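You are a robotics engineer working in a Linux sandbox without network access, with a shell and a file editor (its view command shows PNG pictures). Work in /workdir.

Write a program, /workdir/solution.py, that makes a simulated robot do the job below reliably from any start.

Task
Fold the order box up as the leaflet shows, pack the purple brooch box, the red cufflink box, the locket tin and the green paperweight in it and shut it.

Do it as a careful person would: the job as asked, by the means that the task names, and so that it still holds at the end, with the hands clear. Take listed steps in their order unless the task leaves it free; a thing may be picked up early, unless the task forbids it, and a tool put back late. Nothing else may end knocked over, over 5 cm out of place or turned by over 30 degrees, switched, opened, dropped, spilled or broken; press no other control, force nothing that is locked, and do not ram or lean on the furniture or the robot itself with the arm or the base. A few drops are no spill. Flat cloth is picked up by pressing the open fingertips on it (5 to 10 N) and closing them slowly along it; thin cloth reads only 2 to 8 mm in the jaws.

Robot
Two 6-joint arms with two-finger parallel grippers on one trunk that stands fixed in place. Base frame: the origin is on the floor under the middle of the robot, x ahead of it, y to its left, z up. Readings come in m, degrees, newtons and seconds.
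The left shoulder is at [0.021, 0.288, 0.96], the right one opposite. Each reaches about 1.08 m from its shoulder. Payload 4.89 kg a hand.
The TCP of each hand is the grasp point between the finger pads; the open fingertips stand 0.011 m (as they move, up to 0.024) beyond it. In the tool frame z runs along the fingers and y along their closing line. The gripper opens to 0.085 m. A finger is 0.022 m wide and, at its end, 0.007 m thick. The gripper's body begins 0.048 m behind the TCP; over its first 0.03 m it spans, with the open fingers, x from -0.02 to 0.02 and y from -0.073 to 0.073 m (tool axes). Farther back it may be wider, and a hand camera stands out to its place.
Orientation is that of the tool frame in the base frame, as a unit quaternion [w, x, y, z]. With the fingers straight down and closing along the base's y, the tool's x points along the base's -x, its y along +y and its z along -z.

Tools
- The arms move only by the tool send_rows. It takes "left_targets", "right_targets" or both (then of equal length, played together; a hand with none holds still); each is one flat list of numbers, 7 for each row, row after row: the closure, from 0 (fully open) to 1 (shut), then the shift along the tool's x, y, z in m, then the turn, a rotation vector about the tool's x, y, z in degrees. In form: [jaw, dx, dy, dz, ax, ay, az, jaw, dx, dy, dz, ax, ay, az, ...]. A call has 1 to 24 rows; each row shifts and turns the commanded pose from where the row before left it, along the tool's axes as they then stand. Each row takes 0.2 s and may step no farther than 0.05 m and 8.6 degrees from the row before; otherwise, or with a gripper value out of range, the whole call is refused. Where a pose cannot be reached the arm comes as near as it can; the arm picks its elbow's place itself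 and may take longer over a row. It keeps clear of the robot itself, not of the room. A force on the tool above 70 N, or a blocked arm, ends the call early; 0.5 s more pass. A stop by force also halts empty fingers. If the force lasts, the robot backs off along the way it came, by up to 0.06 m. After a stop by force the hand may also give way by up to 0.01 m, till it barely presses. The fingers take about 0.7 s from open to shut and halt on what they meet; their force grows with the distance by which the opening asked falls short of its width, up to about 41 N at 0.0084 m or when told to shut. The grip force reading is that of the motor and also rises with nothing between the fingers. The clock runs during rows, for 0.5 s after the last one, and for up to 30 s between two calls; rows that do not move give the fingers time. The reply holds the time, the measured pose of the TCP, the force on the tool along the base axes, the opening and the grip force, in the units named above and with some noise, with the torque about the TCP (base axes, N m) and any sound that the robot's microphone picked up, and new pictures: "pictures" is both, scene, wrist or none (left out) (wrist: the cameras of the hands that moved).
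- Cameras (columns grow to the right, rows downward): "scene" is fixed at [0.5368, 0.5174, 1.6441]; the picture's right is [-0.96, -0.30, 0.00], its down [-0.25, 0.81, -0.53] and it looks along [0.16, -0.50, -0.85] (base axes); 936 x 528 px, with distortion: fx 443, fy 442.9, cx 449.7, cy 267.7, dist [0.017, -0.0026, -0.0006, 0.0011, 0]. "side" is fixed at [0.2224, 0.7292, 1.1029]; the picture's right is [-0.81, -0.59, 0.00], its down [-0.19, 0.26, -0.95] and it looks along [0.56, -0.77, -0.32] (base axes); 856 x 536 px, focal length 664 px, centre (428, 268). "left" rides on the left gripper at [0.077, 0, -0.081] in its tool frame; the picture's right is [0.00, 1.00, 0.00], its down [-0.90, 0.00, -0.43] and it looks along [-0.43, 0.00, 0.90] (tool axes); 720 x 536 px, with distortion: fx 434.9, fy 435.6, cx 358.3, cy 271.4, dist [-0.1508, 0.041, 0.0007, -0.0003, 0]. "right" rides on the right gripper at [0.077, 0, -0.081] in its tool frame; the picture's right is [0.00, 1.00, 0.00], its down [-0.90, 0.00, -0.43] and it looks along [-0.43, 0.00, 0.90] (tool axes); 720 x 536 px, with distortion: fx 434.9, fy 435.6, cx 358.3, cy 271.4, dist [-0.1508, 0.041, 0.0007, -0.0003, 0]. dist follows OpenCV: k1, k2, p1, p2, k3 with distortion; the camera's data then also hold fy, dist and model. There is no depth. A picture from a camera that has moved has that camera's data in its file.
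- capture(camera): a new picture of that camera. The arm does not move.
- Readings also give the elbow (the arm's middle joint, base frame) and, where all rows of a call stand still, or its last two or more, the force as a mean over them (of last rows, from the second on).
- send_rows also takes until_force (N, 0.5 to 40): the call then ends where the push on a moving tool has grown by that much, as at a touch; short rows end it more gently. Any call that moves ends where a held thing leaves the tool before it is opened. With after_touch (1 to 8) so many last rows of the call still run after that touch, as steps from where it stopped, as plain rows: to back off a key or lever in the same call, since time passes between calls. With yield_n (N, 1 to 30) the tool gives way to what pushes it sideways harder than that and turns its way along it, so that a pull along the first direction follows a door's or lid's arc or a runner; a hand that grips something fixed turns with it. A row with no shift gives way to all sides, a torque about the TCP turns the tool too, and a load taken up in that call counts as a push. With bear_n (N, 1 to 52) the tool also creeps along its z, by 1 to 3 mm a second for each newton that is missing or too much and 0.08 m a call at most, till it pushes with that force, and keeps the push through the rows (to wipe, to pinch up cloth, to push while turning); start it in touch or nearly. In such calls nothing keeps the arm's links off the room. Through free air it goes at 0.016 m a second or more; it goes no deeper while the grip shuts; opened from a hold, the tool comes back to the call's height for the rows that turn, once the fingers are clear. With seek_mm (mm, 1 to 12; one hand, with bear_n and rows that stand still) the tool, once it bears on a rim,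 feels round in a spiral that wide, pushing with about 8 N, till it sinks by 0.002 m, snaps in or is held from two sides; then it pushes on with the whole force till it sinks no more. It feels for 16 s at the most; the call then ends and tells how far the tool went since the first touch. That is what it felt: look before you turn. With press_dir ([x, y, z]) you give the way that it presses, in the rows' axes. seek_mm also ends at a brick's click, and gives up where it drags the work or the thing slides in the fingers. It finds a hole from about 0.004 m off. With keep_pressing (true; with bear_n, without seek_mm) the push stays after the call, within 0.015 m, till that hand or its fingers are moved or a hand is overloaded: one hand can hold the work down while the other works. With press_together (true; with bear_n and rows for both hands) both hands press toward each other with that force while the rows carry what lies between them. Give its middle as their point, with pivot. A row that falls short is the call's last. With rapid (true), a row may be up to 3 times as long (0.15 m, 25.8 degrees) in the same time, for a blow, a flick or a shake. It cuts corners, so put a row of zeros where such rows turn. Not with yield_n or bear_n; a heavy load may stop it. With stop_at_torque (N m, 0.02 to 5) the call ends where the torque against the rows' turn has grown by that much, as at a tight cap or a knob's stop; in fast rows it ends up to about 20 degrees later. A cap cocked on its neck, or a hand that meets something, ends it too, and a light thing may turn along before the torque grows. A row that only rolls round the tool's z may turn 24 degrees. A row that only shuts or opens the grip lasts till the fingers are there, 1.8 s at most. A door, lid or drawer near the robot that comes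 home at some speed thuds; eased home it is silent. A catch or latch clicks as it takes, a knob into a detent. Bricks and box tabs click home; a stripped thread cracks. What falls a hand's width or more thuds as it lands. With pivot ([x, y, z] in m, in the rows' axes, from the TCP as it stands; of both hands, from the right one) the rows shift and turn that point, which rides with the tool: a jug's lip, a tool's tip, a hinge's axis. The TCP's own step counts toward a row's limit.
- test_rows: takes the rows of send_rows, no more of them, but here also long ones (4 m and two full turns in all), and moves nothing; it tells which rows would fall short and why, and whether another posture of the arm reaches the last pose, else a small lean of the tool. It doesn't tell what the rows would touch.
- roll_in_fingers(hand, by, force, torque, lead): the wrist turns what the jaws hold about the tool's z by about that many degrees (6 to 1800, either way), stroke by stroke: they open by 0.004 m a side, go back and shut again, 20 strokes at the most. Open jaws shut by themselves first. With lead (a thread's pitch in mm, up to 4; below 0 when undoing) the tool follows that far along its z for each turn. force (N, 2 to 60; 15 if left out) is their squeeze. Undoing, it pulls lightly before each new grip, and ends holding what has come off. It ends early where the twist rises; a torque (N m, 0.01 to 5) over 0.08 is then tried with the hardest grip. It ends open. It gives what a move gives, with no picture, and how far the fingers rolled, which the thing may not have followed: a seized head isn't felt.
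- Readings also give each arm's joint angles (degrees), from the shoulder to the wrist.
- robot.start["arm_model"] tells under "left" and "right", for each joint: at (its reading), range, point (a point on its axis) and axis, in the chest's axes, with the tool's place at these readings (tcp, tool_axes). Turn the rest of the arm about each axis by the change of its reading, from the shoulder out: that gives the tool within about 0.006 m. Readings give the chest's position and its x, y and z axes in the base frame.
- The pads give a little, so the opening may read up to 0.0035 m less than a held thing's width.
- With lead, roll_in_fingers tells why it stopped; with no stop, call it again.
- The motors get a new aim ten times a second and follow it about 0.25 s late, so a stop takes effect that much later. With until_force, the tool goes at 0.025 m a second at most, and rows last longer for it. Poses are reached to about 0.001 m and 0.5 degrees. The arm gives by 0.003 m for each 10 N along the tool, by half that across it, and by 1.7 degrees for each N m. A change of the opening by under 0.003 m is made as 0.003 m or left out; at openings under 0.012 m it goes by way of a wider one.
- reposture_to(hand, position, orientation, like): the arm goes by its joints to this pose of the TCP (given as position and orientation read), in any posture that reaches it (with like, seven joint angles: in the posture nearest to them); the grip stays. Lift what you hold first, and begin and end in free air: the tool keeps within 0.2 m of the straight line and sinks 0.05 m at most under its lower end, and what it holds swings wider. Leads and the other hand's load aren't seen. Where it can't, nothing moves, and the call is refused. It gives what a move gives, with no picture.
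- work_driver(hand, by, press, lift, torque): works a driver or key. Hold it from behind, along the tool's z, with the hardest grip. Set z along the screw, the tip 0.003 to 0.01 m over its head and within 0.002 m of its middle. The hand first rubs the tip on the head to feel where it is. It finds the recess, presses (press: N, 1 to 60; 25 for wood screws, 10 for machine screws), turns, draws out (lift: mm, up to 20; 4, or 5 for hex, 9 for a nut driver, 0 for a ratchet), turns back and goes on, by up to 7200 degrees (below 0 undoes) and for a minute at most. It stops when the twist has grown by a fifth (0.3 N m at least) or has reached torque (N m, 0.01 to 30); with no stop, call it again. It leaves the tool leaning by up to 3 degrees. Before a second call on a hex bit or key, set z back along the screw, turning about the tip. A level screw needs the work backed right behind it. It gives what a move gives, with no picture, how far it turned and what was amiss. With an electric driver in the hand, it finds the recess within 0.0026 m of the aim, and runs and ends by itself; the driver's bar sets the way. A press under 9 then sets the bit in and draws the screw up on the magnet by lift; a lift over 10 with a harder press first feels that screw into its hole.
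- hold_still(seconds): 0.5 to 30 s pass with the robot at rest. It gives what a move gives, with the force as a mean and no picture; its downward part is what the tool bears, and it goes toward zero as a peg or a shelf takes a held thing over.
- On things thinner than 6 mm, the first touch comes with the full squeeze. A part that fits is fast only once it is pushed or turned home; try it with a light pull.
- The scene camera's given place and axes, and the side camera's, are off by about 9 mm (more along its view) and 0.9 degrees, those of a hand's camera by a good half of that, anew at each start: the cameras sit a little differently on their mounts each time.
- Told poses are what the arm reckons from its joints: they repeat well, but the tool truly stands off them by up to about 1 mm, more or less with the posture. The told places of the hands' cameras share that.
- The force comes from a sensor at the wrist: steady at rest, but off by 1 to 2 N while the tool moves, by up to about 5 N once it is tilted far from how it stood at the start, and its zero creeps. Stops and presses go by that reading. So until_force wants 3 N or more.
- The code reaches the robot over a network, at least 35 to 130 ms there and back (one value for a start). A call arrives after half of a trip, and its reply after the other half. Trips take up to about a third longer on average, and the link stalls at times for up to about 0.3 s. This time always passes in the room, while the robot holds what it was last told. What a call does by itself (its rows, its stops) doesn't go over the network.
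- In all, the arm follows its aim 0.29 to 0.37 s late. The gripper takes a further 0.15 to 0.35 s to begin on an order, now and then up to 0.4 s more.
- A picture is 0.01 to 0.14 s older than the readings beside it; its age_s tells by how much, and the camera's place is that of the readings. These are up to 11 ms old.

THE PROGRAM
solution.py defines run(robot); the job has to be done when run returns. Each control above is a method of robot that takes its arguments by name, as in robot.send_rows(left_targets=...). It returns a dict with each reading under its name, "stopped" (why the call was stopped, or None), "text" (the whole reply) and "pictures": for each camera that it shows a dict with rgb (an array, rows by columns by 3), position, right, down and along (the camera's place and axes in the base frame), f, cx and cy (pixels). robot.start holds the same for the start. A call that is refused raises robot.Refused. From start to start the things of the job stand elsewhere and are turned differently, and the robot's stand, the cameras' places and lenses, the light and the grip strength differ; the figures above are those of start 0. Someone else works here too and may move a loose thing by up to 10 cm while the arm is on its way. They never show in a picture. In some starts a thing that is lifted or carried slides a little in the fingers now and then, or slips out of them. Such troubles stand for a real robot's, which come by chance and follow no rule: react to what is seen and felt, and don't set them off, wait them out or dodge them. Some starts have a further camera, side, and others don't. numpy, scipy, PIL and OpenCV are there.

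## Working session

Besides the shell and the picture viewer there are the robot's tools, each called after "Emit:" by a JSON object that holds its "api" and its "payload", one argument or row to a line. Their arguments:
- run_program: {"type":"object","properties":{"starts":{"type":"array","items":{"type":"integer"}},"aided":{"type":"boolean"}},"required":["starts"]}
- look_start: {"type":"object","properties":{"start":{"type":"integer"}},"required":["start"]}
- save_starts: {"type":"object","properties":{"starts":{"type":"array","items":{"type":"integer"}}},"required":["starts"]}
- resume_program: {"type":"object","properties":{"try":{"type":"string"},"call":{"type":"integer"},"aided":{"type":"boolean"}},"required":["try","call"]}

Start 0 reads:
clock: 0.0
left_position: [0.5871, 0.1265, 0.9869]
left_orientation: [-0.001, 0.0, 1.0, 0.0]
left_force: [0.0, 0.0, 0.0]
left_ft_torque: [0.0, 0.0, 0.0]
left_finger_gap: 0.0852
left_grip_force: 0.1
left_joint angles: [16.3, 16.6, 0.0, 94.0, 110.6, 89.9, 16.2]
left_elbow: [0.1751, 0.3792, 1.3671]
right_position: [0.5934, -0.3936, 1.0442]
right_orientation: [0.0, 0.0, 1.0, 0.0]
right_force: [0.0, 0.0, 0.0]
right_ft_torque: [0.0, 0.0, 0.0]
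right_finger_gap: 0.0852
right_grip_force: 0.1
right_joint angles: [-11.7, 5.0, 0.0, 99.3, 104.4, 90.0, -11.7]
right_elbow: [0.098, -0.4208, 1.3829]
chest position: [0.0002, 0.0, 0.9601]
chest axes: [[1.0, 0.0, 0.0], [0.0, 1.0, 0.0], [0.0, 0.0, 1.0]]
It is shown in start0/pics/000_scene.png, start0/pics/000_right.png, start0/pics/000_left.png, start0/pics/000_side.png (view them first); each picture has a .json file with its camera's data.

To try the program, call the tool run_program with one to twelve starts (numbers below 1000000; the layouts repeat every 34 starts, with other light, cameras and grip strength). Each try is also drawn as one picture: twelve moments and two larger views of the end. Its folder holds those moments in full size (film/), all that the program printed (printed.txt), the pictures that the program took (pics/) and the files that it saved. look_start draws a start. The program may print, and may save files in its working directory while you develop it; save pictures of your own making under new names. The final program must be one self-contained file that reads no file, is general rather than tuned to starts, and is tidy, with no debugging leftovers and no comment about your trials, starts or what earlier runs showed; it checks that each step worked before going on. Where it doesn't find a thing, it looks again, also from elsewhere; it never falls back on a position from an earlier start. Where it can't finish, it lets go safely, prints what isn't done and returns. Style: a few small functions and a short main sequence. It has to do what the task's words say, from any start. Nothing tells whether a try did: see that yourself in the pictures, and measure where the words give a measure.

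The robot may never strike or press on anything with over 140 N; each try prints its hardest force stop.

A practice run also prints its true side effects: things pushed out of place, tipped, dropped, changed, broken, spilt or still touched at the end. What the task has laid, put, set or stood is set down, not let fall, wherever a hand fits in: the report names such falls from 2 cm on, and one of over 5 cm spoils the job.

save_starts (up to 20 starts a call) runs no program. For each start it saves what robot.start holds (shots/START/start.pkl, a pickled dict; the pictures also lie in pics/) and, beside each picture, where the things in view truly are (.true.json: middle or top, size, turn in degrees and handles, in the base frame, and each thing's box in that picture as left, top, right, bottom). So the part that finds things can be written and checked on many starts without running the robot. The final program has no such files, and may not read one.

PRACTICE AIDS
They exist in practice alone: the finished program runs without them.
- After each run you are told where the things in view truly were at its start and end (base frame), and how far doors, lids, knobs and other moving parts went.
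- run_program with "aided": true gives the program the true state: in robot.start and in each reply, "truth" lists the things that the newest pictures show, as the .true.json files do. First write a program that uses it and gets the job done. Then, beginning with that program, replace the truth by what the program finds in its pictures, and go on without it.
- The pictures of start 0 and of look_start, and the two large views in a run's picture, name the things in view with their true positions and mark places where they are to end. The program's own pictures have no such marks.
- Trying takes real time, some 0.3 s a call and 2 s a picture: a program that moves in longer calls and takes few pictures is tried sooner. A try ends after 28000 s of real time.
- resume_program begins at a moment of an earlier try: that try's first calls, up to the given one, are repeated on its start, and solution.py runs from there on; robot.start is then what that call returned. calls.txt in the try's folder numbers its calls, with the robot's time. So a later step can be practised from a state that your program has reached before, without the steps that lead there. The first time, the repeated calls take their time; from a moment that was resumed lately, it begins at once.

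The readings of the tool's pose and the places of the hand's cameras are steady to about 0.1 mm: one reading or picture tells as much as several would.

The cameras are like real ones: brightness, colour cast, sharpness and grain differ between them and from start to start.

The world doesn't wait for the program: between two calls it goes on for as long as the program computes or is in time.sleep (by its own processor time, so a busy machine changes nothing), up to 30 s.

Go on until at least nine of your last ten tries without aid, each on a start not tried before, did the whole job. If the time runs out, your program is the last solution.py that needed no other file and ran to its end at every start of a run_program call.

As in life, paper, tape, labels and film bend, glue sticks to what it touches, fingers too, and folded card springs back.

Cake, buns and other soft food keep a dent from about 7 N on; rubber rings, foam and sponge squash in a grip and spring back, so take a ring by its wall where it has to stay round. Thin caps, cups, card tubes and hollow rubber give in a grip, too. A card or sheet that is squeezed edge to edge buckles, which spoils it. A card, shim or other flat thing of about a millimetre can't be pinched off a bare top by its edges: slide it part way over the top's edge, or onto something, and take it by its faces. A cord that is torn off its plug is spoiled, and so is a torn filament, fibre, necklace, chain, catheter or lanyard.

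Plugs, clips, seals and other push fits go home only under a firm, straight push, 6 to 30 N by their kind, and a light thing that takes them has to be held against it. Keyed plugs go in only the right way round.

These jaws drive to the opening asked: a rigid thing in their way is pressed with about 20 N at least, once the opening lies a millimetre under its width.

```bash
cd /workdir; ls -laR . | head -50; for f in start0/pics/*.json; do echo $f; cat $f; echo; done
```

```text
.:
total 16
drwxr-xr-x  4 agent agent 4096 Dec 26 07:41 .
drwxr-xr-x 22 root  root  4096 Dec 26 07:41 ..
drwxr-xr-x  2 agent agent 4096 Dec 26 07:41 pics
drwxr-xr-x  3 agent agent 4096 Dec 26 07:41 start0

./pics:
total 8
drwxr-xr-x 2 agent agent 4096 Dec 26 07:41 .
drwxr-xr-x 4 agent agent 4096 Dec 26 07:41 ..

./start0:
total 12
drwxr-xr-x 3 agent agent 4096 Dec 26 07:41 .
drwxr-xr-x 4 agent agent 4096 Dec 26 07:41 ..
drwxr-xr-x 2 agent agent 4096 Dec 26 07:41 pics

./start0/pics:
total 2536
drwxr-xr-x 2 agent agent   4096 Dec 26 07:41 .
drwxr-xr-x 3 agent agent   4096 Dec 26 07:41 ..
-rw-r--r-- 1 agent agent    275 Jan  1  1970 000_left.json
-rw-r--r-- 1 agent agent 577147 Jan  1  1970 000_left.png
-rw-r--r-- 1 agent agent    271 Jan  1  1970 000_right.json
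-rw-r--r-- 1 agent agent 482579 Jan  1  1970 000_right.png
-rw-r--r-- 1 agent agent    275 Jan  1  1970 000_scene.json
-rw-r--r-- 1 agent agent 744505 Jan  1  1970 000_scene.png
-rw-r--r-- 1 agent agent    197 Jan  1  1970 000_side.json
-rw-r--r-- 1 agent agent 765389 Jan  1  1970 000_side.png
start0/pics/000_left.json
{"position": [0.5101, 0.1266, 1.0687], "right": [0.0004, 1.0, -0.0007], "down": [0.9037, -0.0001, 0.4282], "along": [0.4282, -0.0009, -0.9037], "f": 434.9, "cx": 358.3, "cy": 271.4, "fy": 435.6, "dist": [-0.1508, 0.041, 0.0007, -0.0003, 0], "model": "radial", "age_s": 0.122}
start0/pics/000_right.json
{"position": [0.5156, -0.3934, 1.126], "right": [-0.0001, 1.0, -0.0002], "down": [0.9029, 0.0001, 0.43], "along": [0.43, -0.0001, -0.9029], "f": 434.9, "cx": 358.3, "cy": 271.4, "fy": 435.6, "dist": [-0.1508, 0.041, 0.0007, -0.0003, 0], "model": "radial", "age_s": 0.106}
start0/pics/000_scene.json
{"position": [0.5368, 0.5174, 1.6441], "right": [-0.9554, -0.2955, 0.0], "down": [-0.251, 0.8114, -0.5279], "along": [0.156, -0.5043, -0.8493], "f": 443.0, "cx": 449.7, "cy": 267.7, "fy": 442.9, "dist": [0.017, -0.0026, -0.0006, 0.0011, 0], "model": "radial", "age_s": 0.135}
start0/pics/000_side.json
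{"position": [0.2224, 0.7292, 1.1029], "right": [-0.8095, -0.5871, 0.0], "down": [-0.1901, 0.2621, -0.9461], "along": [0.5554, -0.7659, -0.3238], "f": 663.5, "cx": 428.0, "cy": 268.0, "age_s": 0.1}
```

View /workdir/start0/pics/000_scene.png

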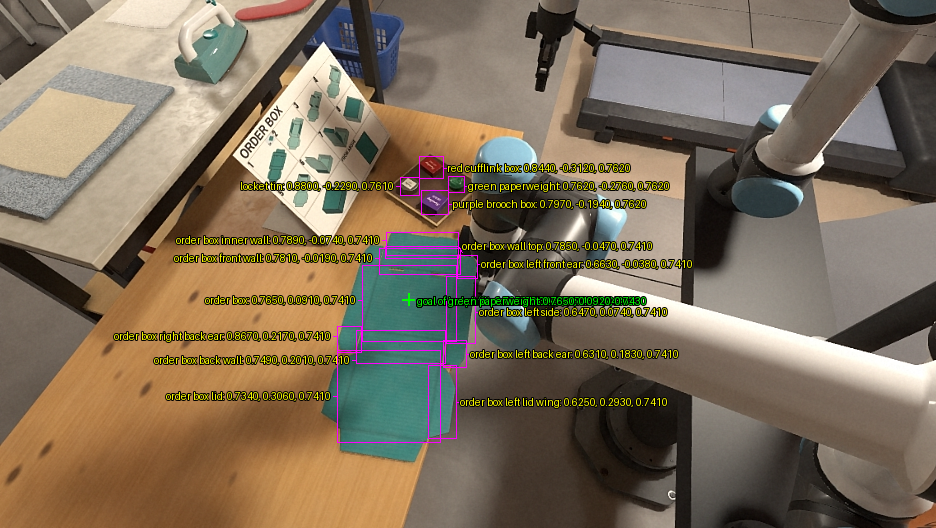

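View /workdir/start0/pics/000_right.png

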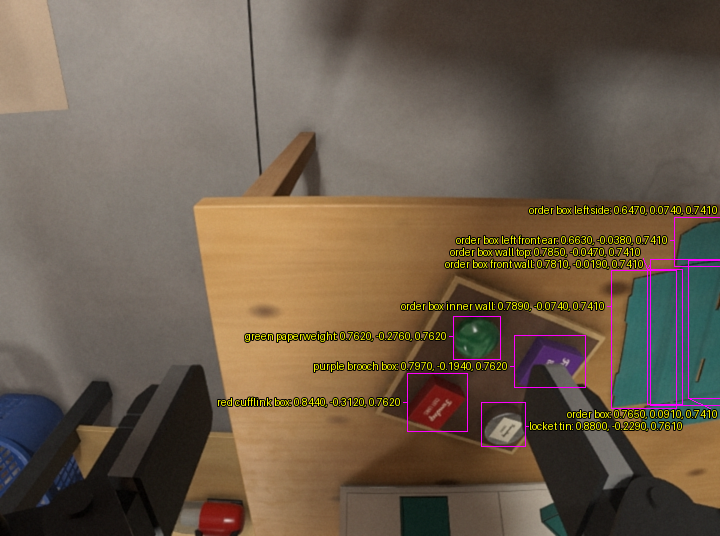

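View /workdir/start0/pics/000_left.png

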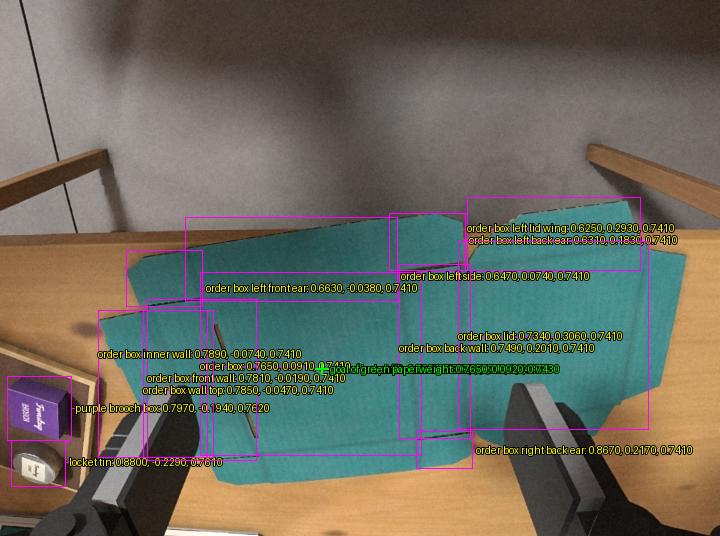

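View /workdir/start0/pics/000_side.png

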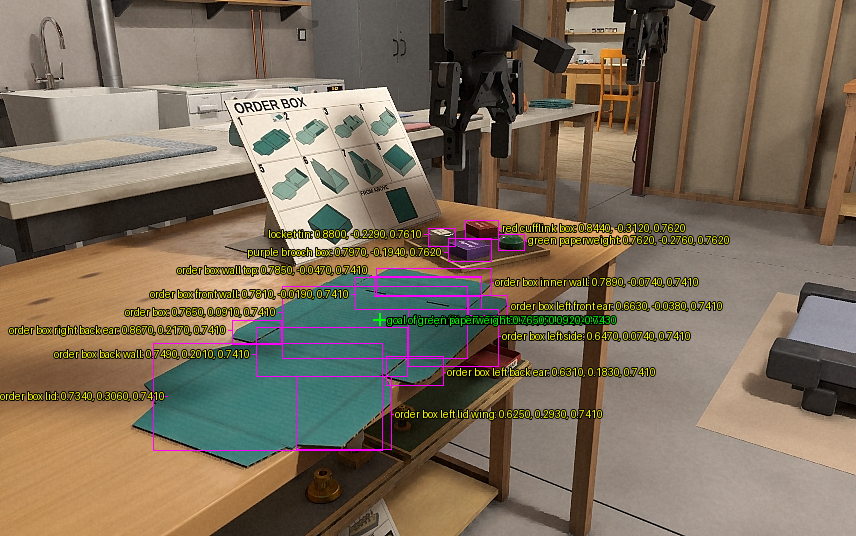

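Emit:
{"api": "save_starts", "payload": {
  "starts": [0,1,2,3,4,5,6,7,8,9,10,11,12,13,14,15,16,17,18,19]
}}

```text
shots/0: start.pkl, pics/000_scene.true.json, pics/000_right.true.json, pics/000_left.true.json, pics/000_side.true.json
shots/1: start.pkl, pics/000_scene.true.json, pics/000_right.true.json, pics/000_left.true.json, pics/000_side.true.json
shots/2: start.pkl, pics/000_scene.true.json, pics/000_right.true.json, pics/000_left.true.json, pics/000_side.true.json
shots/3: start.pkl, pics/000_scene.true.json, pics/000_right.true.json, pics/000_left.true.json, pics/000_side.true.json
shots/4: start.pkl, pics/000_scene.true.json, pics/000_right.true.json, pics/000_left.true.json, pics/000_side.true.json
shots/5: start.pkl, pics/000_scene.true.json, pics/000_right.true.json, pics/000_left.true.json, pics/000_side.true.json
shots/6: start.pkl, pics/000_scene.true.json, pics/000_right.true.json, pics/000_left.true.json, pics/000_side.true.json
shots/7: start.pkl, pics/000_scene.true.json, pics/000_right.true.json, pics/000_left.true.json, pics/000_side.true.json
shots/8: start.pkl, pics/000_scene.true.json, pics/000_right.true.json, pics/000_left.true.json, pics/000_side.true.json
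shots/9: start.pkl, pics/000_scene.true.json, pics/000_right.true.json, pics/000_left.true.json, pics/000_side.true.json
shots/10: start.pkl, pics/000_scene.true.json, pics/000_right.true.json, pics/000_left.true.json, pics/000_side.true.json
shots/11: start.pkl, pics/000_scene.true.json, pics/000_right.true.json, pics/000_left.true.json, pics/000_side.true.json
shots/12: start.pkl, pics/000_scene.true.json, pics/000_right.true.json, pics/000_left.true.json, pics/000_side.true.json
shots/13: start.pkl, pics/000_scene.true.json, pics/000_right.true.json, pics/000_left.true.json, pics/000_side.true.json
shots/14: start.pkl, pics/000_scene.true.json, pics/000_right.true.json, pics/000_left.true.json, pics/000_side.true.json
shots/15: start.pkl, pics/000_scene.true.json, pics/000_right.true.json, pics/000_left.true.json, pics/000_side.true.json
shots/16: start.pkl, pics/000_scene.true.json, pics/000_right.true.json, pics/000_left.true.json, pics/000_side.true.json
shots/17: start.pkl, pics/000_scene.true.json, pics/000_right.true.json, pics/000_left.true.json, pics/000_side.true.json
shots/18: start.pkl, pics/000_scene.true.json, pics/000_right.true.json, pics/000_left.true.json, pics/000_side.true.json
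shots/19: start.pkl, pics/000_scene.true.json, pics/000_right.true.json, pics/000_left.true.json, pics/000_side.true.json
```

Emit:
{"api": "save_starts", "payload": {
  "starts": [20,21,22,23,24,25,26,27,28,29,30,31,32,33]
}}

```text
shots/20: start.pkl, pics/000_scene.true.json, pics/000_right.true.json, pics/000_left.true.json, pics/000_side.true.json
shots/21: start.pkl, pics/000_scene.true.json, pics/000_right.true.json, pics/000_left.true.json, pics/000_side.true.json
shots/22: start.pkl, pics/000_scene.true.json, pics/000_right.true.json, pics/000_left.true.json, pics/000_side.true.json
shots/23: start.pkl, pics/000_scene.true.json, pics/000_right.true.json, pics/000_left.true.json, pics/000_side.true.json
shots/24: start.pkl, pics/000_scene.true.json, pics/000_right.true.json, pics/000_left.true.json, pics/000_side.true.json
shots/25: start.pkl, pics/000_scene.true.json, pics/000_right.true.json, pics/000_left.true.json, pics/000_side.true.json
shots/26: start.pkl, pics/000_scene.true.json, pics/000_right.true.json, pics/000_left.true.json, pics/000_side.true.json
shots/27: start.pkl, pics/000_scene.true.json, pics/000_right.true.json, pics/000_left.true.json, pics/000_side.true.json
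shots/28: start.pkl, pics/000_scene.true.json, pics/000_right.true.json, pics/000_left.true.json, pics/000_side.true.json
shots/29: start.pkl, pics/000_scene.true.json, pics/000_right.true.json, pics/000_left.true.json, pics/000_side.true.json
shots/30: start.pkl, pics/000_scene.true.json, pics/000_right.true.json, pics/000_left.true.json, pics/000_side.true.json
shots/31: start.pkl, pics/000_scene.true.json, pics/000_right.true.json, pics/000_left.true.json, pics/000_side.true.json
shots/32: start.pkl, pics/000_scene.true.json, pics/000_right.true.json, pics/000_left.true.json, pics/000_side.true.json
shots/33: start.pkl, pics/000_scene.true.json, pics/000_right.true.json, pics/000_left.true.json, pics/000_side.true.json
```

```bash
cd /workdir; ls -R shots/0; cat shots/0/pics/000_scene.true.json; echo; python3 -c "
import pickle
d=pickle.load(open('shots/0/start.pkl','rb'))
for k,v in d.items():
    if k=='pictures':
        for c,p in v.items(): print(c,{a:(b if a!='rgb' else b.shape) for a,b in p.items()})
    else: print(k,repr(v))
"; nproc; free -g; python3 -V; pip list 2>/dev/null
```

```text
shots/0:
pics
start.pkl

shots/0/pics:
000_left.json
000_left.png
000_left.true.json
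000_right.json
000_right.png
000_right.true.json
000_scene.json
000_scene.png
000_scene.true.json
000_side.json
000_side.png
000_side.true.json
{"time_s": 0.0, "things": [{"name": "order box", "centre": [0.765, 0.091, 0.741], "size": [0.189, 0.173, 0.003], "yaw": 8.0, "tilt": 0, "foot_top_z": [0.74, 0.743], "box": [362, 265, 456, 341]}, {"name": "purple brooch box", "centre": [0.797, -0.194, 0.762], "size": [0.052, 0.052, 0.02], "yaw": -19.0, "tilt": 0, "foot_top_z": [0.752, 0.772], "box": [421, 190, 448, 214]}, {"name": "order box inside", "top": [0.765, 0.092, 0.743], "size": [0.162, 0.136], "yaw": 8.0}, {"name": "red cufflink box", "centre": [0.844, -0.312, 0.762], "size": [0.054, 0.04, 0.02], "yaw": -29.0, "tilt": 0, "foot_top_z": [0.752, 0.772], "box": [419, 156, 443, 178]}, {"name": "locket tin", "centre": [0.88, -0.229, 0.761], "size": [0.049, 0.049, 0.019], "yaw": -23.0, "tilt": 0, "foot_top_z": [0.752, 0.771], "box": [400, 177, 419, 195]}, {"name": "green paperweight", "centre": [0.762, -0.276, 0.762], "size": [0.046, 0.046, 0.021], "yaw": -23.0, "tilt": 0, "foot_top_z": [0.752, 0.773], "box": [448, 176, 464, 192]}, {"name": "order box left back ear", "centre": [0.631, 0.183, 0.741], "handles": [[0.638, 0.205, 0.741]], "moves": "turns", "axis": [0.99, 0.14, 0.0], "pivot": [0.634, 0.156, 0.741], "now": 0.0, "shut_open": [90.0, 0.0], "box": [443, 340, 466, 367]}, {"name": "order box left side", "centre": [0.647, 0.074, 0.741], "moves": "turns", "axis": [-0.14, 0.99, 0.0], "pivot": [0.671, 0.077, 0.741], "now": 0.0, "shut_open": [90.0, 0.0], "box": [446, 276, 475, 343]}, {"name": "order box left lid wing", "centre": [0.625, 0.293, 0.741], "handles": [[0.61, 0.302, 0.741]], "moves": "turns", "axis": [-0.14, 0.99, 0.0], "pivot": [0.645, 0.293, 0.741], "now": 0.0, "shut_open":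 [90.0, 0.0], "box": [428, 365, 456, 438]}, {"name": "order box back wall", "centre": [0.749, 0.201, 0.741], "moves": "turns", "axis": [0.99, 0.14, 0.0], "pivot": [0.753, 0.177, 0.741], "now": -0.0, "shut_open": [90.0, 0.0], "box": [356, 330, 445, 363]}, {"name": "order box left front ear", "centre": [0.663, -0.038, 0.741], "handles": [[0.676, -0.059, 0.741]], "moves": "turns", "axis": [-0.99, -0.14, 0.0], "pivot": [0.658, -0.009, 0.741], "now": -0.0, "shut_open": [90.0, 0.0], "box": [457, 255, 477, 278]}, {"name": "order box lid", "centre": [0.734, 0.306, 0.741], "moves": "turns", "axis": [0.99, 0.14, 0.0], "pivot": [0.745, 0.225, 0.741], "now": 0.0, "shut_open": [90.0, 0.0], "box": [337, 350, 440, 442]}, {"name": "order box front wall", "centre": [0.781, -0.019, 0.741], "moves": "turns", "axis": [-0.99, -0.14, 0.0], "pivot": [0.777, 0.005, 0.741], "now": -0.0, "shut_open": [90.0, 0.0], "box": [379, 248, 460, 274]}, {"name": "order box wall top", "centre": [0.785, -0.047, 0.741], "moves": "turns", "axis": [-0.99, -0.14, 0.0], "pivot": [0.784, -0.043, 0.741], "now": -0.0, "shut_open": [90.0, 0.0], "box": [385, 246, 458, 258]}, {"name": "order box inner wall", "centre": [0.789, -0.074, 0.741], "handles": [[0.791, -0.09, 0.741]], "moves": "turns", "axis": [-0.99, -0.14, 0.0], "pivot": [0.785, -0.05, 0.741], "now": -0.0, "shut_open": [90.0, 0.0], "box": [386, 232, 458, 255]}, {"name": "order box right back ear", "centre": [0.867, 0.217, 0.741], "handles": [[0.86, 0.238, 0.741]], "moves": "turns", "axis": [0.99, 0.14, 0.0], "pivot": [0.872, 0.19, 0.741], "now": 0.0, "shut_open": [90.0, 0.0], "box": [337, 326, 361, 352]}]}
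stopped None
text 'clock: 0.0\nleft_position: [0.5871, 0.1265, 0.9869]\nleft_orientation: [-0.001, 0.0, 1.0, 0.0]\nleft_force: [0.0, 0.0, 0.0]\nleft_ft_torque: [0.0, 0.0, 0.0]\nleft_finger_gap: 0.0852\nleft_grip_force: 0.1\nleft_joint angles: [16.3, 16.6, 0.0, 94.0, 110.6, 89.9, 16.2]\nleft_elbow: [0.1751, 0.3792, 1.3671]\nright_position: [0.5934, -0.3936, 1.0442]\nright_orientation: [0.0, 0.0, 1.0, 0.0]\nright_force: [0.0, 0.0, 0.0]\nright_ft_torque: [0.0, 0.0, 0.0]\nright_finger_gap: 0.0852\nright_grip_force: 0.1\nright_joint angles: [-11.7, 5.0, 0.0, 99.3, 104.4, 90.0, -11.7]\nright_elbow: [0.098, -0.4208, 1.3829]\nchest position: [0.0002, 0.0, 0.9601]\nchest axes: [[1.0, 0.0, 0.0], [0.0, 1.0, 0.0], [0.0, 0.0, 1.0]]'
clock 0.0
left_position [0.5871, 0.1265, 0.9869]
left_orientation [-0.001, 0.0, 1.0, 0.0]
left_force [0.0, 0.0, 0.0]
left_ft_torque [0.0, 0.0, 0.0]
left_finger_gap 0.0852
left_grip_force 0.1
left_joint angles [16.3, 16.6, 0.0, 94.0, 110.6, 89.9, 16.2]
left_elbow [0.1751, 0.3792, 1.3671]
right_position [0.5934, -0.3936, 1.0442]
right_orientation [0.0, 0.0, 1.0, 0.0]
right_force [0.0, 0.0, 0.0]
right_ft_torque [0.0, 0.0, 0.0]
right_finger_gap 0.0852
right_grip_force 0.1
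right_joint angles [-11.7, 5.0, 0.0, 99.3, 104.4, 90.0, -11.7]
right_elbow [0.098, -0.4208, 1.3829]
chest position [0.0002, 0.0, 0.9601]
chest axes [[1.0, 0.0, 0.0], [0.0, 1.0, 0.0], [0.0, 0.0, 1.0]]
scene {'position': array([0.5368, 0.5174, 1.6441]), 'right': array([-0.9554, -0.2955,  0.    ]), 'down': array([-0.251 ,  0.8114, -0.5279]), 'along': array([ 0.156 , -0.5043, -0.8493]), 'f': 443.0, 'cx': 449.7, 'cy': 267.7, 'fy': 442.9, 'dist': array([ 0.017 , -0.0026, -0.0006,  0.0011,  0.    ]), 'model': 'radial', 'age_s': 0.135, 'rgb': (528, 936, 3)}
right {'position': array([ 0.5156, -0.3934,  1.126 ]), 'right': array([-1.e-04,  1.e+00, -2.e-04]), 'down': array([9.029e-01, 1.000e-04, 4.300e-01]), 'along': array([ 4.300e-01, -1.000e-04, -9.029e-01]), 'f': 434.9, 'cx': 358.3, 'cy': 271.4, 'fy': 435.6, 'dist': array([-0.1508,  0.041 ,  0.0007, -0.0003,  0.    ]), 'model': 'radial', 'age_s': 0.106, 'rgb': (536, 720, 3)}
left {'position': array([0.5101, 0.1266, 1.0687]), 'right': array([ 4.e-04,  1.e+00, -7.e-04]), 'down': array([ 9.037e-01, -1.000e-04,  4.282e-01]), 'along': array([ 4.282e-01, -9.000e-04, -9.037e-01]), 'f': 434.9, 'cx': 358.3, 'cy': 271.4, 'fy': 435.6, 'dist': array([-0.1508,  0.041 ,  0.0007, -0.0003,  0.    ]), 'model': 'radial', 'age_s': 0.122, 'rgb': (536, 720, 3)}
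side {'position': array([0.2224, 0.7292, 1.1029]), 'right': array([-0.8095, -0.5871,  0.    ]), 'down': array([-0.1901,  0.2621, -0.9461]), 'along': array([ 0.5554, -0.7659, -0.3238]), 'f': 663.5, 'cx': 428.0, 'cy': 268.0, 'age_s': 0.1, 'rgb': (536, 856, 3)}
arm_model {'left': {'at': [16.25, 16.61, 0.0, 94.04, 110.59, 89.94, 16.25], 'range': [[-170.0, 170.0], [-95.0, 112.0], [0.0, 0.0], [2.0, 164.0], [-66.0, 273.0], [-170.0, 170.0], [-175.0, 175.0]], 'point': [[0.06, 0.42, 0.0], [0.0214, 0.2875, 0.0], [0.0214, 0.2875, 0.0], [0.1747, 0.3793, 0.4073], [0.5268, 0.2766, 0.2691], [0.4913, 0.1547, 0.2691], [0.5872, 0.1266, 0.169]], 'axis': [[0.0, 0.0, -1.0], [0.2799, 0.96, 0.0], [0.0, 0.0, 0.0], [0.2799, 0.96, 0.0], [-0.2799, -0.96, 0.0], [0.96, -0.2799, -0.001], [0.0013, 0.0007, 1.0]], 'slides': [False, False, False, False, False, False, False], 'tcp': [0.587, 0.1265, 0.0269], 'tool_axes': [[-1.0, 0.0001, 0.0013], [0.0001, 1.0, -0.0007], [-0.0013, -0.0007, -1.0]]}, 'right': {'at': [-11.71, 5.0, 0.0, 99.34, 104.37, 90.0, -11.72], 'range': [[-170.0, 170.0], [-95.0, 112.0], [0.0, 0.0], [2.0, 164.0], [-66.0, 273.0], [-170.0, 170.0], [-175.0, 175.0]], 'point': [[0.06, -0.42, 0.0], [0.088, -0.2849, 0.0], [0.088, -0.2849, 0.0], [0.0977, -0.4207, 0.4234], [0.4696, -0.4977, 0.3263], [0.4954, -0.3734, 0.3263], [0.5933, -0.3937, 0.2263]], 'axis': [[0.0, 0.0, 1.0], [0.2029, 0.9792, 0.0], [0.0, 0.0, 0.0], [0.2029, 0.9792, 0.0], [-0.2029, -0.9792, 0.0], [-0.9792, 0.2029, -0.0005], [0.0005, -0.0001, -1.0]], 'slides': [False, False, False, False, False, False, False], 'tcp': [0.5934, -0.3937, 0.0843], 'tool_axes': [[-1.0, -0.0002, -0.0005], [-0.0002, 1.0, -0.0001], [0.0005, -0.0001, -1.0]]}}
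2
               total        used        free      shared  buff/cache   available
Mem:               3           0           3           0           0           3
Swap:              0           0           0
Python 3.13.15
```

```bash
cd /workdir; cat > /tmp/s.py <<'E'
import json,pickle,glob
import numpy as np
for s in range(34):
    th={}
    for c in ['scene','left','right','side']:
        try:
            for t in json.load(open(f'shots/{s}/pics/000_{c}.true.json'))['things']: th[t['name']]=t
        except FileNotFoundError: pass
    d=pickle.load(open(f'shots/{s}/start.pkl','rb'))
    b=th['order box']
    print(s,b['centre'],b['size'],b['yaw'],th.get('order box inside',{}).get('size'),'L',d['left_position'],'R',d['right_position'],d['chest position'], list(d['pictures']))
    for n,t in th.items():
        if not n.startswith('order box'): print('     ',n,t['centre'],t['size'],t['yaw'])
E
python3 /tmp/s.py; python3 -c "
import numpy,scipy,cv2,PIL;print(numpy.__version__,scipy.__version__,cv2.__version__,PIL.__version__)"; python3 -c "import mujoco"; python3 -c "import matplotlib"; which gcc g++ cc
```

```text
0 [0.765, 0.091, 0.741] [0.189, 0.173, 0.003] 8.0 [0.162, 0.136] L [0.5871, 0.1265, 0.9869] R [0.5934, -0.3936, 1.0442] [0.0002, 0.0, 0.9601] ['scene', 'right', 'left', 'side']
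      purple brooch box [0.797, -0.194, 0.762] [0.052, 0.052, 0.02] -19.0
      red cufflink box [0.844, -0.312, 0.762] [0.054, 0.04, 0.02] -29.0
      locket tin [0.88, -0.229, 0.761] [0.049, 0.049, 0.019] -23.0
      green paperweight [0.762, -0.276, 0.762] [0.046, 0.046, 0.021] -23.0
1 [0.755, 0.154, 0.741] [0.189, 0.173, 0.003] -21.0 [0.162, 0.136] L [0.6068, 0.2338, 1.0064] R [0.6341, -0.3339, 1.0057] [-0.0, 0.0001, 0.9601] ['scene', 'right', 'left', 'side']
      purple brooch box [0.745, -0.241, 0.762] [0.052, 0.052, 0.02] 113.0
      red cufflink box [0.801, -0.127, 0.762] [0.054, 0.04, 0.02] 103.0
      locket tin [0.716, -0.155, 0.761] [0.049, 0.049, 0.019] 109.0
      green paperweight [0.83, -0.212, 0.762] [0.046, 0.046, 0.021] 109.0
      brown project board [0.773, -0.184, 0.746] [0.19, 0.19, 0.012] 109.0
2 [0.798, 0.184, 0.741] [0.189, 0.173, 0.003] 36.0 [0.162, 0.136] L [0.5383, 0.1556, 1.0221] R [0.3774, -0.6275, 1.05] [0.0, -0.0002, 0.9599] ['scene', 'right', 'left', 'side']
      purple brooch box [0.911, -0.249, 0.762] [0.052, 0.052, 0.02] 162.0
      red cufflink box [0.861, -0.131, 0.762] [0.054, 0.04, 0.02] 152.0
      locket tin [0.827, -0.215, 0.761] [0.049, 0.049, 0.019] 158.0
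      green paperweight [0.945, -0.165, 0.762] [0.046, 0.046, 0.021] 158.0
3 [0.788, 0.172, 0.741] [0.189, 0.173, 0.003] 18.0 [0.162, 0.136] L [0.5786, 0.1822, 1.0343] R [0.655, -0.2697, 1.0715] [0.0001, 0.0, 0.9602] ['scene', 'right', 'left', 'side']
      purple brooch box [0.774, -0.12, 0.762] [0.052, 0.052, 0.02] 16.0
      red cufflink box [0.88, -0.19, 0.762] [0.054, 0.04, 0.02] 6.0
      locket tin [0.862, -0.102, 0.761] [0.049, 0.049, 0.019] 12.0
      green paperweight [0.792, -0.208, 0.762] [0.046, 0.046, 0.021] 12.0
      brown project board [0.827, -0.155, 0.746] [0.19, 0.19, 0.012] 12.0
4 [0.745, 0.188, 0.741] [0.189, 0.173, 0.003] -33.0 [0.162, 0.136] L [0.6161, 0.1936, 0.9846] R [0.6197, -0.22, 0.9821] [0.0003, -0.0001, 0.96] ['scene', 'right', 'left', 'side']
      purple brooch box [0.816, -0.182, 0.762] [0.052, 0.052, 0.02] -132.0
      red cufflink box [0.689, -0.181, 0.762] [0.054, 0.04, 0.02] -142.0
      locket tin [0.752, -0.245, 0.761] [0.049, 0.049, 0.019] -136.0
      green paperweight [0.754, -0.118, 0.762] [0.046, 0.046, 0.021] -136.0
      brown project board [0.753, -0.181, 0.746] [0.19, 0.19, 0.012] -136.0
5 [0.826, 0.175, 0.741] [0.189, 0.173, 0.003] 13.0 [0.162, 0.136] L [0.6353, 0.2407, 1.0028] R [0.5161, -0.2189, 1.0358] [0.0001, -0.0, 0.9599] ['scene', 'right', 'left', 'side']
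      purple brooch box [0.779, -0.261, 0.762] [0.052, 0.052, 0.02] 148.0
      red cufflink box [0.759, -0.135, 0.762] [0.054, 0.04, 0.02] 138.0
      locket tin [0.706, -0.208, 0.761] [0.049, 0.049, 0.019] 144.0
      green paperweight [0.832, -0.188, 0.762] [0.046, 0.046, 0.021] 144.0
      brown project board [0.769, -0.198, 0.746] [0.19, 0.19, 0.012] 144.0
6 [0.806, 0.273, 0.741] [0.189, 0.173, 0.003] -22.0 [0.162, 0.136] L [0.7105, 0.3593, 1.0246] R [0.5025, -0.2477, 1.0558] [-0.0, -0.0, 0.9601] ['scene', 'right', 'left', 'side']
      purple brooch box [0.895, -0.174, 0.762] [0.052, 0.052, 0.02] -118.0
      red cufflink box [0.771, -0.203, 0.762] [0.054, 0.04, 0.02] -128.0
      locket tin [0.848, -0.25, 0.761] [0.049, 0.049, 0.019] -122.0
      green paperweight [0.818, -0.126, 0.762] [0.046, 0.046, 0.021] -122.0
7 [0.777, 0.195, 0.741] [0.189, 0.173, 0.003] 22.0 [0.162, 0.136] L [0.7017, 0.3344, 1.0451] R [0.5062, -0.2404, 1.0603] [0.0001, -0.0, 0.9599] ['scene', 'right', 'left', 'side']
      purple brooch box [0.926, -0.122, 0.762] [0.052, 0.052, 0.02] -82.0
      red cufflink box [0.843, -0.219, 0.762] [0.054, 0.04, 0.02] -92.0
      locket tin [0.933, -0.212, 0.761] [0.049, 0.049, 0.019] -86.0
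      green paperweight [0.836, -0.129, 0.762] [0.046, 0.046, 0.021] -86.0
8 [0.769, 0.215, 0.741] [0.189, 0.173, 0.003] 24.0 [0.162, 0.136] L [0.5828, 0.2138, 1.0529] R [0.5653, -0.199, 0.9853] [0.0, -0.0001, 0.9601] ['scene', 'right', 'left', 'side']
      purple brooch box [0.816, -0.163, 0.762] [0.052, 0.052, 0.02] -153.0
      red cufflink box [0.698, -0.116, 0.762] [0.054, 0.04, 0.02] -163.0
      locket tin [0.733, -0.199, 0.761] [0.049, 0.049, 0.019] -157.0
      green paperweight [0.78, -0.081, 0.762] [0.046, 0.046, 0.021] -157.0
      brown project board [0.757, -0.14, 0.746] [0.19, 0.19, 0.012] -157.0
9 [0.791, 0.186, 0.741] [0.189, 0.173, 0.003] -35.0 [0.162, 0.136] L [0.514, 0.2237, 1.0439] R [0.6427, -0.2956, 1.0524] [-0.0, -0.0, 0.96] ['scene', 'right', 'left', 'side']
      purple brooch box [0.642, -0.212, 0.762] [0.052, 0.052, 0.02] 99.0
      red cufflink box [0.724, -0.115, 0.762] [0.054, 0.04, 0.02] 89.0
      locket tin [0.635, -0.123, 0.761] [0.049, 0.049, 0.019] 95.0
      green paperweight [0.732, -0.205, 0.762] [0.046, 0.046, 0.021] 95.0
      brown project board [0.683, -0.164, 0.746] [0.19, 0.19, 0.012] 95.0
10 [0.724, 0.112, 0.741] [0.189, 0.173, 0.003] 6.0 [0.162, 0.136] L [0.5431, 0.1378, 1.0463] R [0.6273, -0.3217, 0.9857] [0.0, 0.0, 0.9602] ['scene', 'right', 'left', 'side']
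      purple brooch box [0.76, -0.159, 0.762] [0.052, 0.052, 0.02] -84.0
      red cufflink box [0.672, -0.252, 0.762] [0.054, 0.04, 0.02] -94.0
      locket tin [0.762, -0.249, 0.761] [0.049, 0.049, 0.019] -88.0
      green paperweight [0.67, -0.162, 0.762] [0.046, 0.046, 0.021] -88.0
      brown project board [0.716, -0.205, 0.746] [0.19, 0.19, 0.012] -88.0
11 [0.754, 0.038, 0.741] [0.189, 0.173, 0.003] -7.0 [0.162, 0.136] L [0.6313, 0.129, 1.0596] R [0.474, -0.4061, 0.9954] [-0.0002, 0.0001, 0.9598] ['scene', 'right', 'left', 'side']
      purple brooch box [0.681, -0.35, 0.762] [0.052, 0.052, 0.02] 50.0
      red cufflink box [0.808, -0.348, 0.762] [0.054, 0.04, 0.02] 40.0
      locket tin [0.743, -0.285, 0.761] [0.049, 0.049, 0.019] 46.0
      green paperweight [0.745, -0.412, 0.762] [0.046, 0.046, 0.021] 46.0
      brown project board [0.744, -0.349, 0.746] [0.19, 0.19, 0.012] 46.0
12 [0.831, 0.215, 0.741] [0.189, 0.173, 0.003] -7.0 [0.162, 0.136] L [0.501, 0.2526, 1.0741] R [0.6004, -0.3166, 0.9998] [0.0, 0.0002, 0.9601] ['scene', 'right', 'left', 'side']
      purple brooch box [0.806, -0.209, 0.762] [0.052, 0.052, 0.02] -136.0
      red cufflink box [0.679, -0.197, 0.762] [0.054, 0.04, 0.02] -146.0
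      locket tin [0.737, -0.267, 0.761] [0.049, 0.049, 0.019] -140.0
      green paperweight [0.749, -0.14, 0.762] [0.046, 0.046, 0.021] -140.0
      brown project board [0.743, -0.203, 0.746] [0.19, 0.19, 0.012] -140.0
13 [0.786, 0.167, 0.741] [0.189, 0.173, 0.003] 3.0 [0.162, 0.136] L [0.5411, 0.1467, 1.0498] R [0.5492, -0.3131, 0.9876] [-0.0, 0.0001, 0.96] ['scene', 'right', 'left', 'side']
      purple brooch box [0.824, -0.217, 0.762] [0.052, 0.052, 0.02] 116.0
      red cufflink box [0.875, -0.101, 0.762] [0.054, 0.04, 0.02] 106.0
      locket tin [0.791, -0.134, 0.761] [0.049, 0.049, 0.019] 112.0
      green paperweight [0.908, -0.184, 0.762] [0.046, 0.046, 0.021] 112.0
      brown project board [0.849, -0.159, 0.746] [0.19, 0.19, 0.012] 112.0
14 [0.816, 0.225, 0.741] [0.189, 0.173, 0.003] -36.0 [0.162, 0.136] L [0.5541, 0.2556, 1.0612] R [0.6158, -0.3146, 1.0593] [-0.0, 0.0, 0.9599] ['scene', 'right', 'left', 'side']
      purple brooch box [0.813, -0.104, 0.762] [0.052, 0.052, 0.02] -90.0
      red cufflink box [0.717, -0.188, 0.762] [0.054, 0.04, 0.02] -100.0
      locket tin [0.807, -0.194, 0.761] [0.049, 0.049, 0.019] -94.0
      green paperweight [0.723, -0.098, 0.762] [0.046, 0.046, 0.021] -94.0
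      brown project board [0.765, -0.146, 0.746] [0.19, 0.19, 0.012] -94.0
15 [0.803, 0.111, 0.741] [0.189, 0.173, 0.003] -15.0 [0.162, 0.136] L [0.6077, 0.1886, 1.0613] R [0.6928, -0.374, 1.0004] [-0.0001, -0.0001, 0.96] ['scene', 'right', 'left', 'side']
      purple brooch box [0.789, -0.282, 0.762] [0.052, 0.052, 0.02] 105.0
      red cufflink box [0.861, -0.177, 0.762] [0.054, 0.04, 0.02] 95.0
      locket tin [0.773, -0.193, 0.761] [0.049, 0.049, 0.019] 101.0
      green paperweight [0.878, -0.265, 0.762] [0.046, 0.046, 0.021] 101.0
      brown project board [0.825, -0.229, 0.746] [0.19, 0.19, 0.012] 101.0
16 [0.777, 0.275, 0.741] [0.189, 0.173, 0.003] 5.0 [0.162, 0.136] L [0.5081, 0.2374, 1.0729] R [0.5416, -0.1428, 0.9865] [0.0001, -0.0001, 0.9599] ['scene', 'right', 'left', 'side']
      purple brooch box [0.762, -0.03, 0.762] [0.052, 0.052, 0.02] -85.0
      red cufflink box [0.674, -0.122, 0.762] [0.054, 0.04, 0.02] -95.0
      locket tin [0.764, -0.12, 0.761] [0.049, 0.049, 0.019] -89.0
      green paperweight [0.672, -0.032, 0.762] [0.046, 0.046, 0.021] -89.0
      brown project board [0.718, -0.076, 0.746] [0.19, 0.19, 0.012] -89.0
17 [0.845, 0.166, 0.741] [0.189, 0.173, 0.003] -11.0 [0.162, 0.136] L [0.5269, 0.1906, 1.0054] R [0.6229, -0.3858, 1.0571] [0.0, -0.0001, 0.96] ['scene', 'right', 'left', 'side']
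      purple brooch box [0.811, -0.261, 0.762] [0.052, 0.052, 0.02] 38.0
      red cufflink box [0.936, -0.286, 0.762] [0.054, 0.04, 0.02] 28.0
      locket tin [0.885, -0.211, 0.761] [0.049, 0.049, 0.019] 34.0
      green paperweight [0.861, -0.336, 0.762] [0.046, 0.046, 0.021] 34.0
      brown project board [0.873, -0.274, 0.746] [0.19, 0.19, 0.012] 34.0
18 [0.779, 0.373, 0.741] [0.189, 0.173, 0.003] -4.0 [0.162, 0.136] L [0.6228, 0.4218, 0.9975] R [0.5205, -0.2074, 1.0414] [0.0002, -0.0001, 0.96] ['scene', 'right', 'left', 'side']
      purple brooch box [0.745, -0.195, 0.762] [0.052, 0.052, 0.02] 113.0
      red cufflink box [0.802, -0.081, 0.762] [0.054, 0.04, 0.02] 103.0
      locket tin [0.716, -0.11, 0.761] [0.049, 0.049, 0.019] 109.0
      green paperweight [0.83, -0.166, 0.762] [0.046, 0.046, 0.021] 109.0
19 [0.746, 0.034, 0.741] [0.189, 0.173, 0.003] -2.0 [0.162, 0.136] L [0.5541, 0.0839, 1.0147] R [0.5136, -0.3289, 1.0359] [0.0002, 0.0001, 0.96] ['scene', 'right', 'left', 'side']
      purple brooch box [0.78, -0.343, 0.762] [0.052, 0.052, 0.02] 94.0
      red cufflink box [0.87, -0.254, 0.762] [0.054, 0.04, 0.02] 84.0
      locket tin [0.78, -0.253, 0.761] [0.049, 0.049, 0.019] 90.0
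      green paperweight [0.87, -0.344, 0.762] [0.046, 0.046, 0.021] 90.0
20 [0.718, 0.188, 0.741] [0.189, 0.173, 0.003] 17.0 [0.162, 0.136] L [0.6165, 0.2299, 0.9742] R [0.6709, -0.3037, 1.0415] [0.0001, -0.0, 0.9599] ['scene', 'right', 'left', 'side']
      purple brooch box [0.695, -0.172, 0.762] [0.052, 0.052, 0.02] 23.0
      red cufflink box [0.809, -0.229, 0.762] [0.054, 0.04, 0.02] 13.0
      locket tin [0.78, -0.144, 0.761] [0.049, 0.049, 0.019] 19.0
      green paperweight [0.724, -0.258, 0.762] [0.046, 0.046, 0.021] 19.0
      brown project board [0.752, -0.201, 0.746] [0.19, 0.19, 0.012] 19.0
21 [0.784, 0.268, 0.741] [0.189, 0.173, 0.003] -30.0 [0.162, 0.136] L [0.6535, 0.226, 1.0466] R [0.5225, -0.2052, 0.9977] [-0.0001, 0.0001, 0.9603] ['scene', 'right', 'left', 'side']
      purple brooch box [0.781, -0.07, 0.762] [0.052, 0.052, 0.02] -21.0
      red cufflink box [0.824, -0.19, 0.762] [0.054, 0.04, 0.02] -31.0
      locket tin [0.862, -0.108, 0.761] [0.049, 0.049, 0.019] -25.0
      green paperweight [0.743, -0.152, 0.762] [0.046, 0.046, 0.021] -25.0
      brown project board [0.802, -0.13, 0.746] [0.19, 0.19, 0.012] -25.0
22 [0.799, 0.35, 0.741] [0.189, 0.173, 0.003] -33.0 [0.162, 0.136] L [0.5086, 0.3719, 0.9896] R [0.5427, -0.1405, 1.0549] [-0.0002, 0.0, 0.9599] ['scene', 'right', 'left', 'side']
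      purple brooch box [0.773, 0.024, 0.762] [0.052, 0.052, 0.02] -2.0
      red cufflink box [0.852, -0.075, 0.762] [0.054, 0.04, 0.02] -12.0
      locket tin [0.862, 0.014, 0.761] [0.049, 0.049, 0.019] -6.0
      green paperweight [0.763, -0.065, 0.762] [0.046, 0.046, 0.021] -6.0
      brown project board [0.813, -0.026, 0.746] [0.19, 0.19, 0.012] -6.0
23 [0.847, 0.176, 0.741] [0.189, 0.173, 0.003] -13.0 [0.162, 0.136] L [0.6533, 0.2147, 0.9809] R [0.5237, -0.2879, 1.0183] [0.0, 0.0, 0.96] ['scene', 'right', 'left', 'side']
      purple brooch box [0.853, -0.234, 0.762] [0.052, 0.052, 0.02] 11.0
      red cufflink box [0.953, -0.312, 0.762] [0.054, 0.04, 0.02] 1.0
      locket tin [0.942, -0.223, 0.761] [0.049, 0.049, 0.019] 7.0
      green paperweight [0.864, -0.323, 0.762] [0.046, 0.046, 0.021] 7.0
24 [0.763, 0.097, 0.741] [0.189, 0.173, 0.003] 0.0 [0.162, 0.136] L [0.5357, 0.1654, 1.0543] R [0.6516, -0.3845, 1.0553] [0.0001, -0.0, 0.9601] ['scene', 'right', 'left', 'side']
      purple brooch box [0.755, -0.257, 0.762] [0.052, 0.052, 0.02] -25.0
      red cufflink box [0.789, -0.379, 0.762] [0.054, 0.04, 0.02] -35.0
      locket tin [0.833, -0.301, 0.761] [0.049, 0.049, 0.019] -29.0
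      green paperweight [0.711, -0.335, 0.762] [0.046, 0.046, 0.021] -29.0
      brown project board [0.772, -0.318, 0.746] [0.19, 0.19, 0.012] -29.0
25 [0.802, 0.101, 0.741] [0.189, 0.173, 0.003] 20.0 [0.162, 0.136] L [0.5242, 0.1992, 1.0644] R [0.5807, -0.371, 0.9799] [-0.0, 0.0001, 0.96] ['scene', 'right', 'left', 'side']
      purple brooch box [0.807, -0.274, 0.762] [0.052, 0.052, 0.02] 110.0
      red cufflink box [0.869, -0.162, 0.762] [0.054, 0.04, 0.02] 100.0
      locket tin [0.782, -0.187, 0.761] [0.049, 0.049, 0.019] 106.0
      green paperweight [0.894, -0.249, 0.762] [0.046, 0.046, 0.021] 106.0
      brown project board [0.838, -0.218, 0.746] [0.19, 0.19, 0.012] 106.0
26 [0.725, 0.084, 0.741] [0.189, 0.173, 0.003] 14.0 [0.162, 0.136] L [0.6416, 0.1265, 0.9784] R [0.6362, -0.443, 1.0051] [0.0001, 0.0001, 0.9599] ['scene', 'right', 'left', 'side']
      purple brooch box [0.823, -0.158, 0.762] [0.052, 0.052, 0.02] -55.0
      red cufflink box [0.792, -0.282, 0.762] [0.054, 0.04, 0.02] -65.0
      locket tin [0.869, -0.235, 0.761] [0.049, 0.049, 0.019] -59.0
      green paperweight [0.745, -0.204, 0.762] [0.046, 0.046, 0.021] -59.0
27 [0.746, 0.149, 0.741] [0.189, 0.173, 0.003] -15.0 [0.162, 0.136] L [0.6295, 0.1471, 1.0247] R [0.5594, -0.2632, 1.0514] [0.0, 0.0001, 0.96] ['scene', 'right', 'left', 'side']
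      purple brooch box [0.744, -0.289, 0.762] [0.052, 0.052, 0.02] 151.0
      red cufflink box [0.718, -0.165, 0.762] [0.054, 0.04, 0.02] 141.0
      locket tin [0.669, -0.24, 0.761] [0.049, 0.049, 0.019] 147.0
      green paperweight [0.793, -0.214, 0.762] [0.046, 0.046, 0.021] 147.0
      brown project board [0.731, -0.227, 0.746] [0.19, 0.19, 0.012] 147.0
28 [0.754, 0.015, 0.741] [0.189, 0.173, 0.003] -23.0 [0.162, 0.136] L [0.5707, 0.1606, 0.9856] R [0.6437, -0.4277, 0.9747] [0.0001, 0.0001, 0.9598] ['scene', 'right', 'left', 'side']
      purple brooch box [0.848, -0.267, 0.762] [0.052, 0.052, 0.02] -69.0
      red cufflink box [0.789, -0.379, 0.762] [0.054, 0.04, 0.02] -79.0
      locket tin [0.875, -0.353, 0.761] [0.049, 0.049, 0.019] -73.0
      green paperweight [0.762, -0.293, 0.762] [0.046, 0.046, 0.021] -73.0
      brown project board [0.818, -0.323, 0.746] [0.19, 0.19, 0.012] -73.0
29 [0.775, 0.19, 0.741] [0.189, 0.173, 0.003] -9.0 [0.162, 0.136] L [0.539, 0.1547, 1.0569] R [0.6257, -0.2819, 0.9791] [0.0, -0.0001, 0.9601] ['scene', 'right', 'left', 'side']
      purple brooch box [0.782, -0.236, 0.762] [0.052, 0.052, 0.02] 169.0
      red cufflink box [0.719, -0.126, 0.762] [0.054, 0.04, 0.02] 159.0
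      locket tin [0.695, -0.213, 0.761] [0.049, 0.049, 0.019] 165.0
      green paperweight [0.806, -0.15, 0.762] [0.046, 0.046, 0.021] 165.0
      brown project board [0.75, -0.181, 0.746] [0.19, 0.19, 0.012] 165.0
30 [0.813, 0.197, 0.741] [0.189, 0.173, 0.003] -39.0 [0.162, 0.136] L [0.6075, 0.2663, 1.0126] R [0.5128, -0.2271, 0.9954] [-0.0001, -0.0001, 0.96] ['scene', 'right', 'left', 'side']
      purple brooch box [0.897, -0.116, 0.762] [0.052, 0.052, 0.02] -102.0
      red cufflink box [0.786, -0.178, 0.762] [0.054, 0.04, 0.02] -112.0
      locket tin [0.872, -0.202, 0.761] [0.049, 0.049, 0.019] -106.0
      green paperweight [0.811, -0.091, 0.762] [0.046, 0.046, 0.021] -106.0
      brown project board [0.842, -0.147, 0.746] [0.19, 0.19, 0.012] -106.0
31 [0.801, 0.244, 0.741] [0.189, 0.173, 0.003] 30.0 [0.162, 0.136] L [0.6753, 0.3283, 1.0216] R [0.696, -0.3515, 1.0082] [0.0001, 0.0001, 0.96] ['scene', 'right', 'left', 'side']
      purple brooch box [0.916, -0.159, 0.762] [0.052, 0.052, 0.02] -143.0
      red cufflink box [0.792, -0.133, 0.762] [0.054, 0.04, 0.02] -153.0
      locket tin [0.841, -0.208, 0.761] [0.049, 0.049, 0.019] -147.0
      green paperweight [0.867, -0.084, 0.762] [0.046, 0.046, 0.021] -147.0
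      brown project board [0.854, -0.146, 0.746] [0.19, 0.19, 0.012] -147.0
32 [0.787, 0.143, 0.741] [0.189, 0.173, 0.003] -36.0 [0.162, 0.136] L [0.5835, 0.2562, 0.9963] R [0.5931, -0.3708, 1.0758] [0.0001, 0.0002, 0.9599] ['scene', 'right', 'left', 'side']
      purple brooch box [0.737, -0.2, 0.762] [0.052, 0.052, 0.02] 39.0
      red cufflink box [0.862, -0.221, 0.762] [0.054, 0.04, 0.02] 29.0
      locket tin [0.81, -0.148, 0.761] [0.049, 0.049, 0.019] 35.0
      green paperweight [0.789, -0.273, 0.762] [0.046, 0.046, 0.021] 35.0
      brown project board [0.799, -0.211, 0.746] [0.19, 0.19, 0.012] 35.0
33 [0.736, 0.259, 0.741] [0.189, 0.173, 0.003] -23.0 [0.162, 0.136] L [0.6524, 0.2181, 1.0436] R [0.5901, -0.197, 1.0075] [0.0, -0.0001, 0.96] ['scene', 'right', 'left', 'side']
      purple brooch box [0.813, -0.175, 0.762] [0.052, 0.052, 0.02] -132.0
      red cufflink box [0.686, -0.173, 0.762] [0.054, 0.04, 0.02] -142.0
      locket tin [0.749, -0.238, 0.761] [0.049, 0.049, 0.019] -136.0
      green paperweight [0.751, -0.111, 0.762] [0.046, 0.046, 0.021] -136.0
      brown project board [0.75, -0.174, 0.746] [0.19, 0.19, 0.012] -136.0
2.3.5 1.16.1 4.12.0 12.3.0Traceback (most recent call last):
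  File "<string>", line 1, in <module>
    import matplotlib
ModuleNotFoundError: No module named 'matplotlib'
which: no gcc in (/usr/local/sbin:/usr/local/bin:/usr/sbin:/usr/bin:/sbin:/bin)
which: no g++ in (/usr/local/sbin:/usr/local/bin:/usr/sbin:/usr/bin:/sbin:/bin)
which: no cc in (/usr/local/sbin:/usr/local/bin:/usr/sbin:/usr/bin:/sbin:/bin)
```

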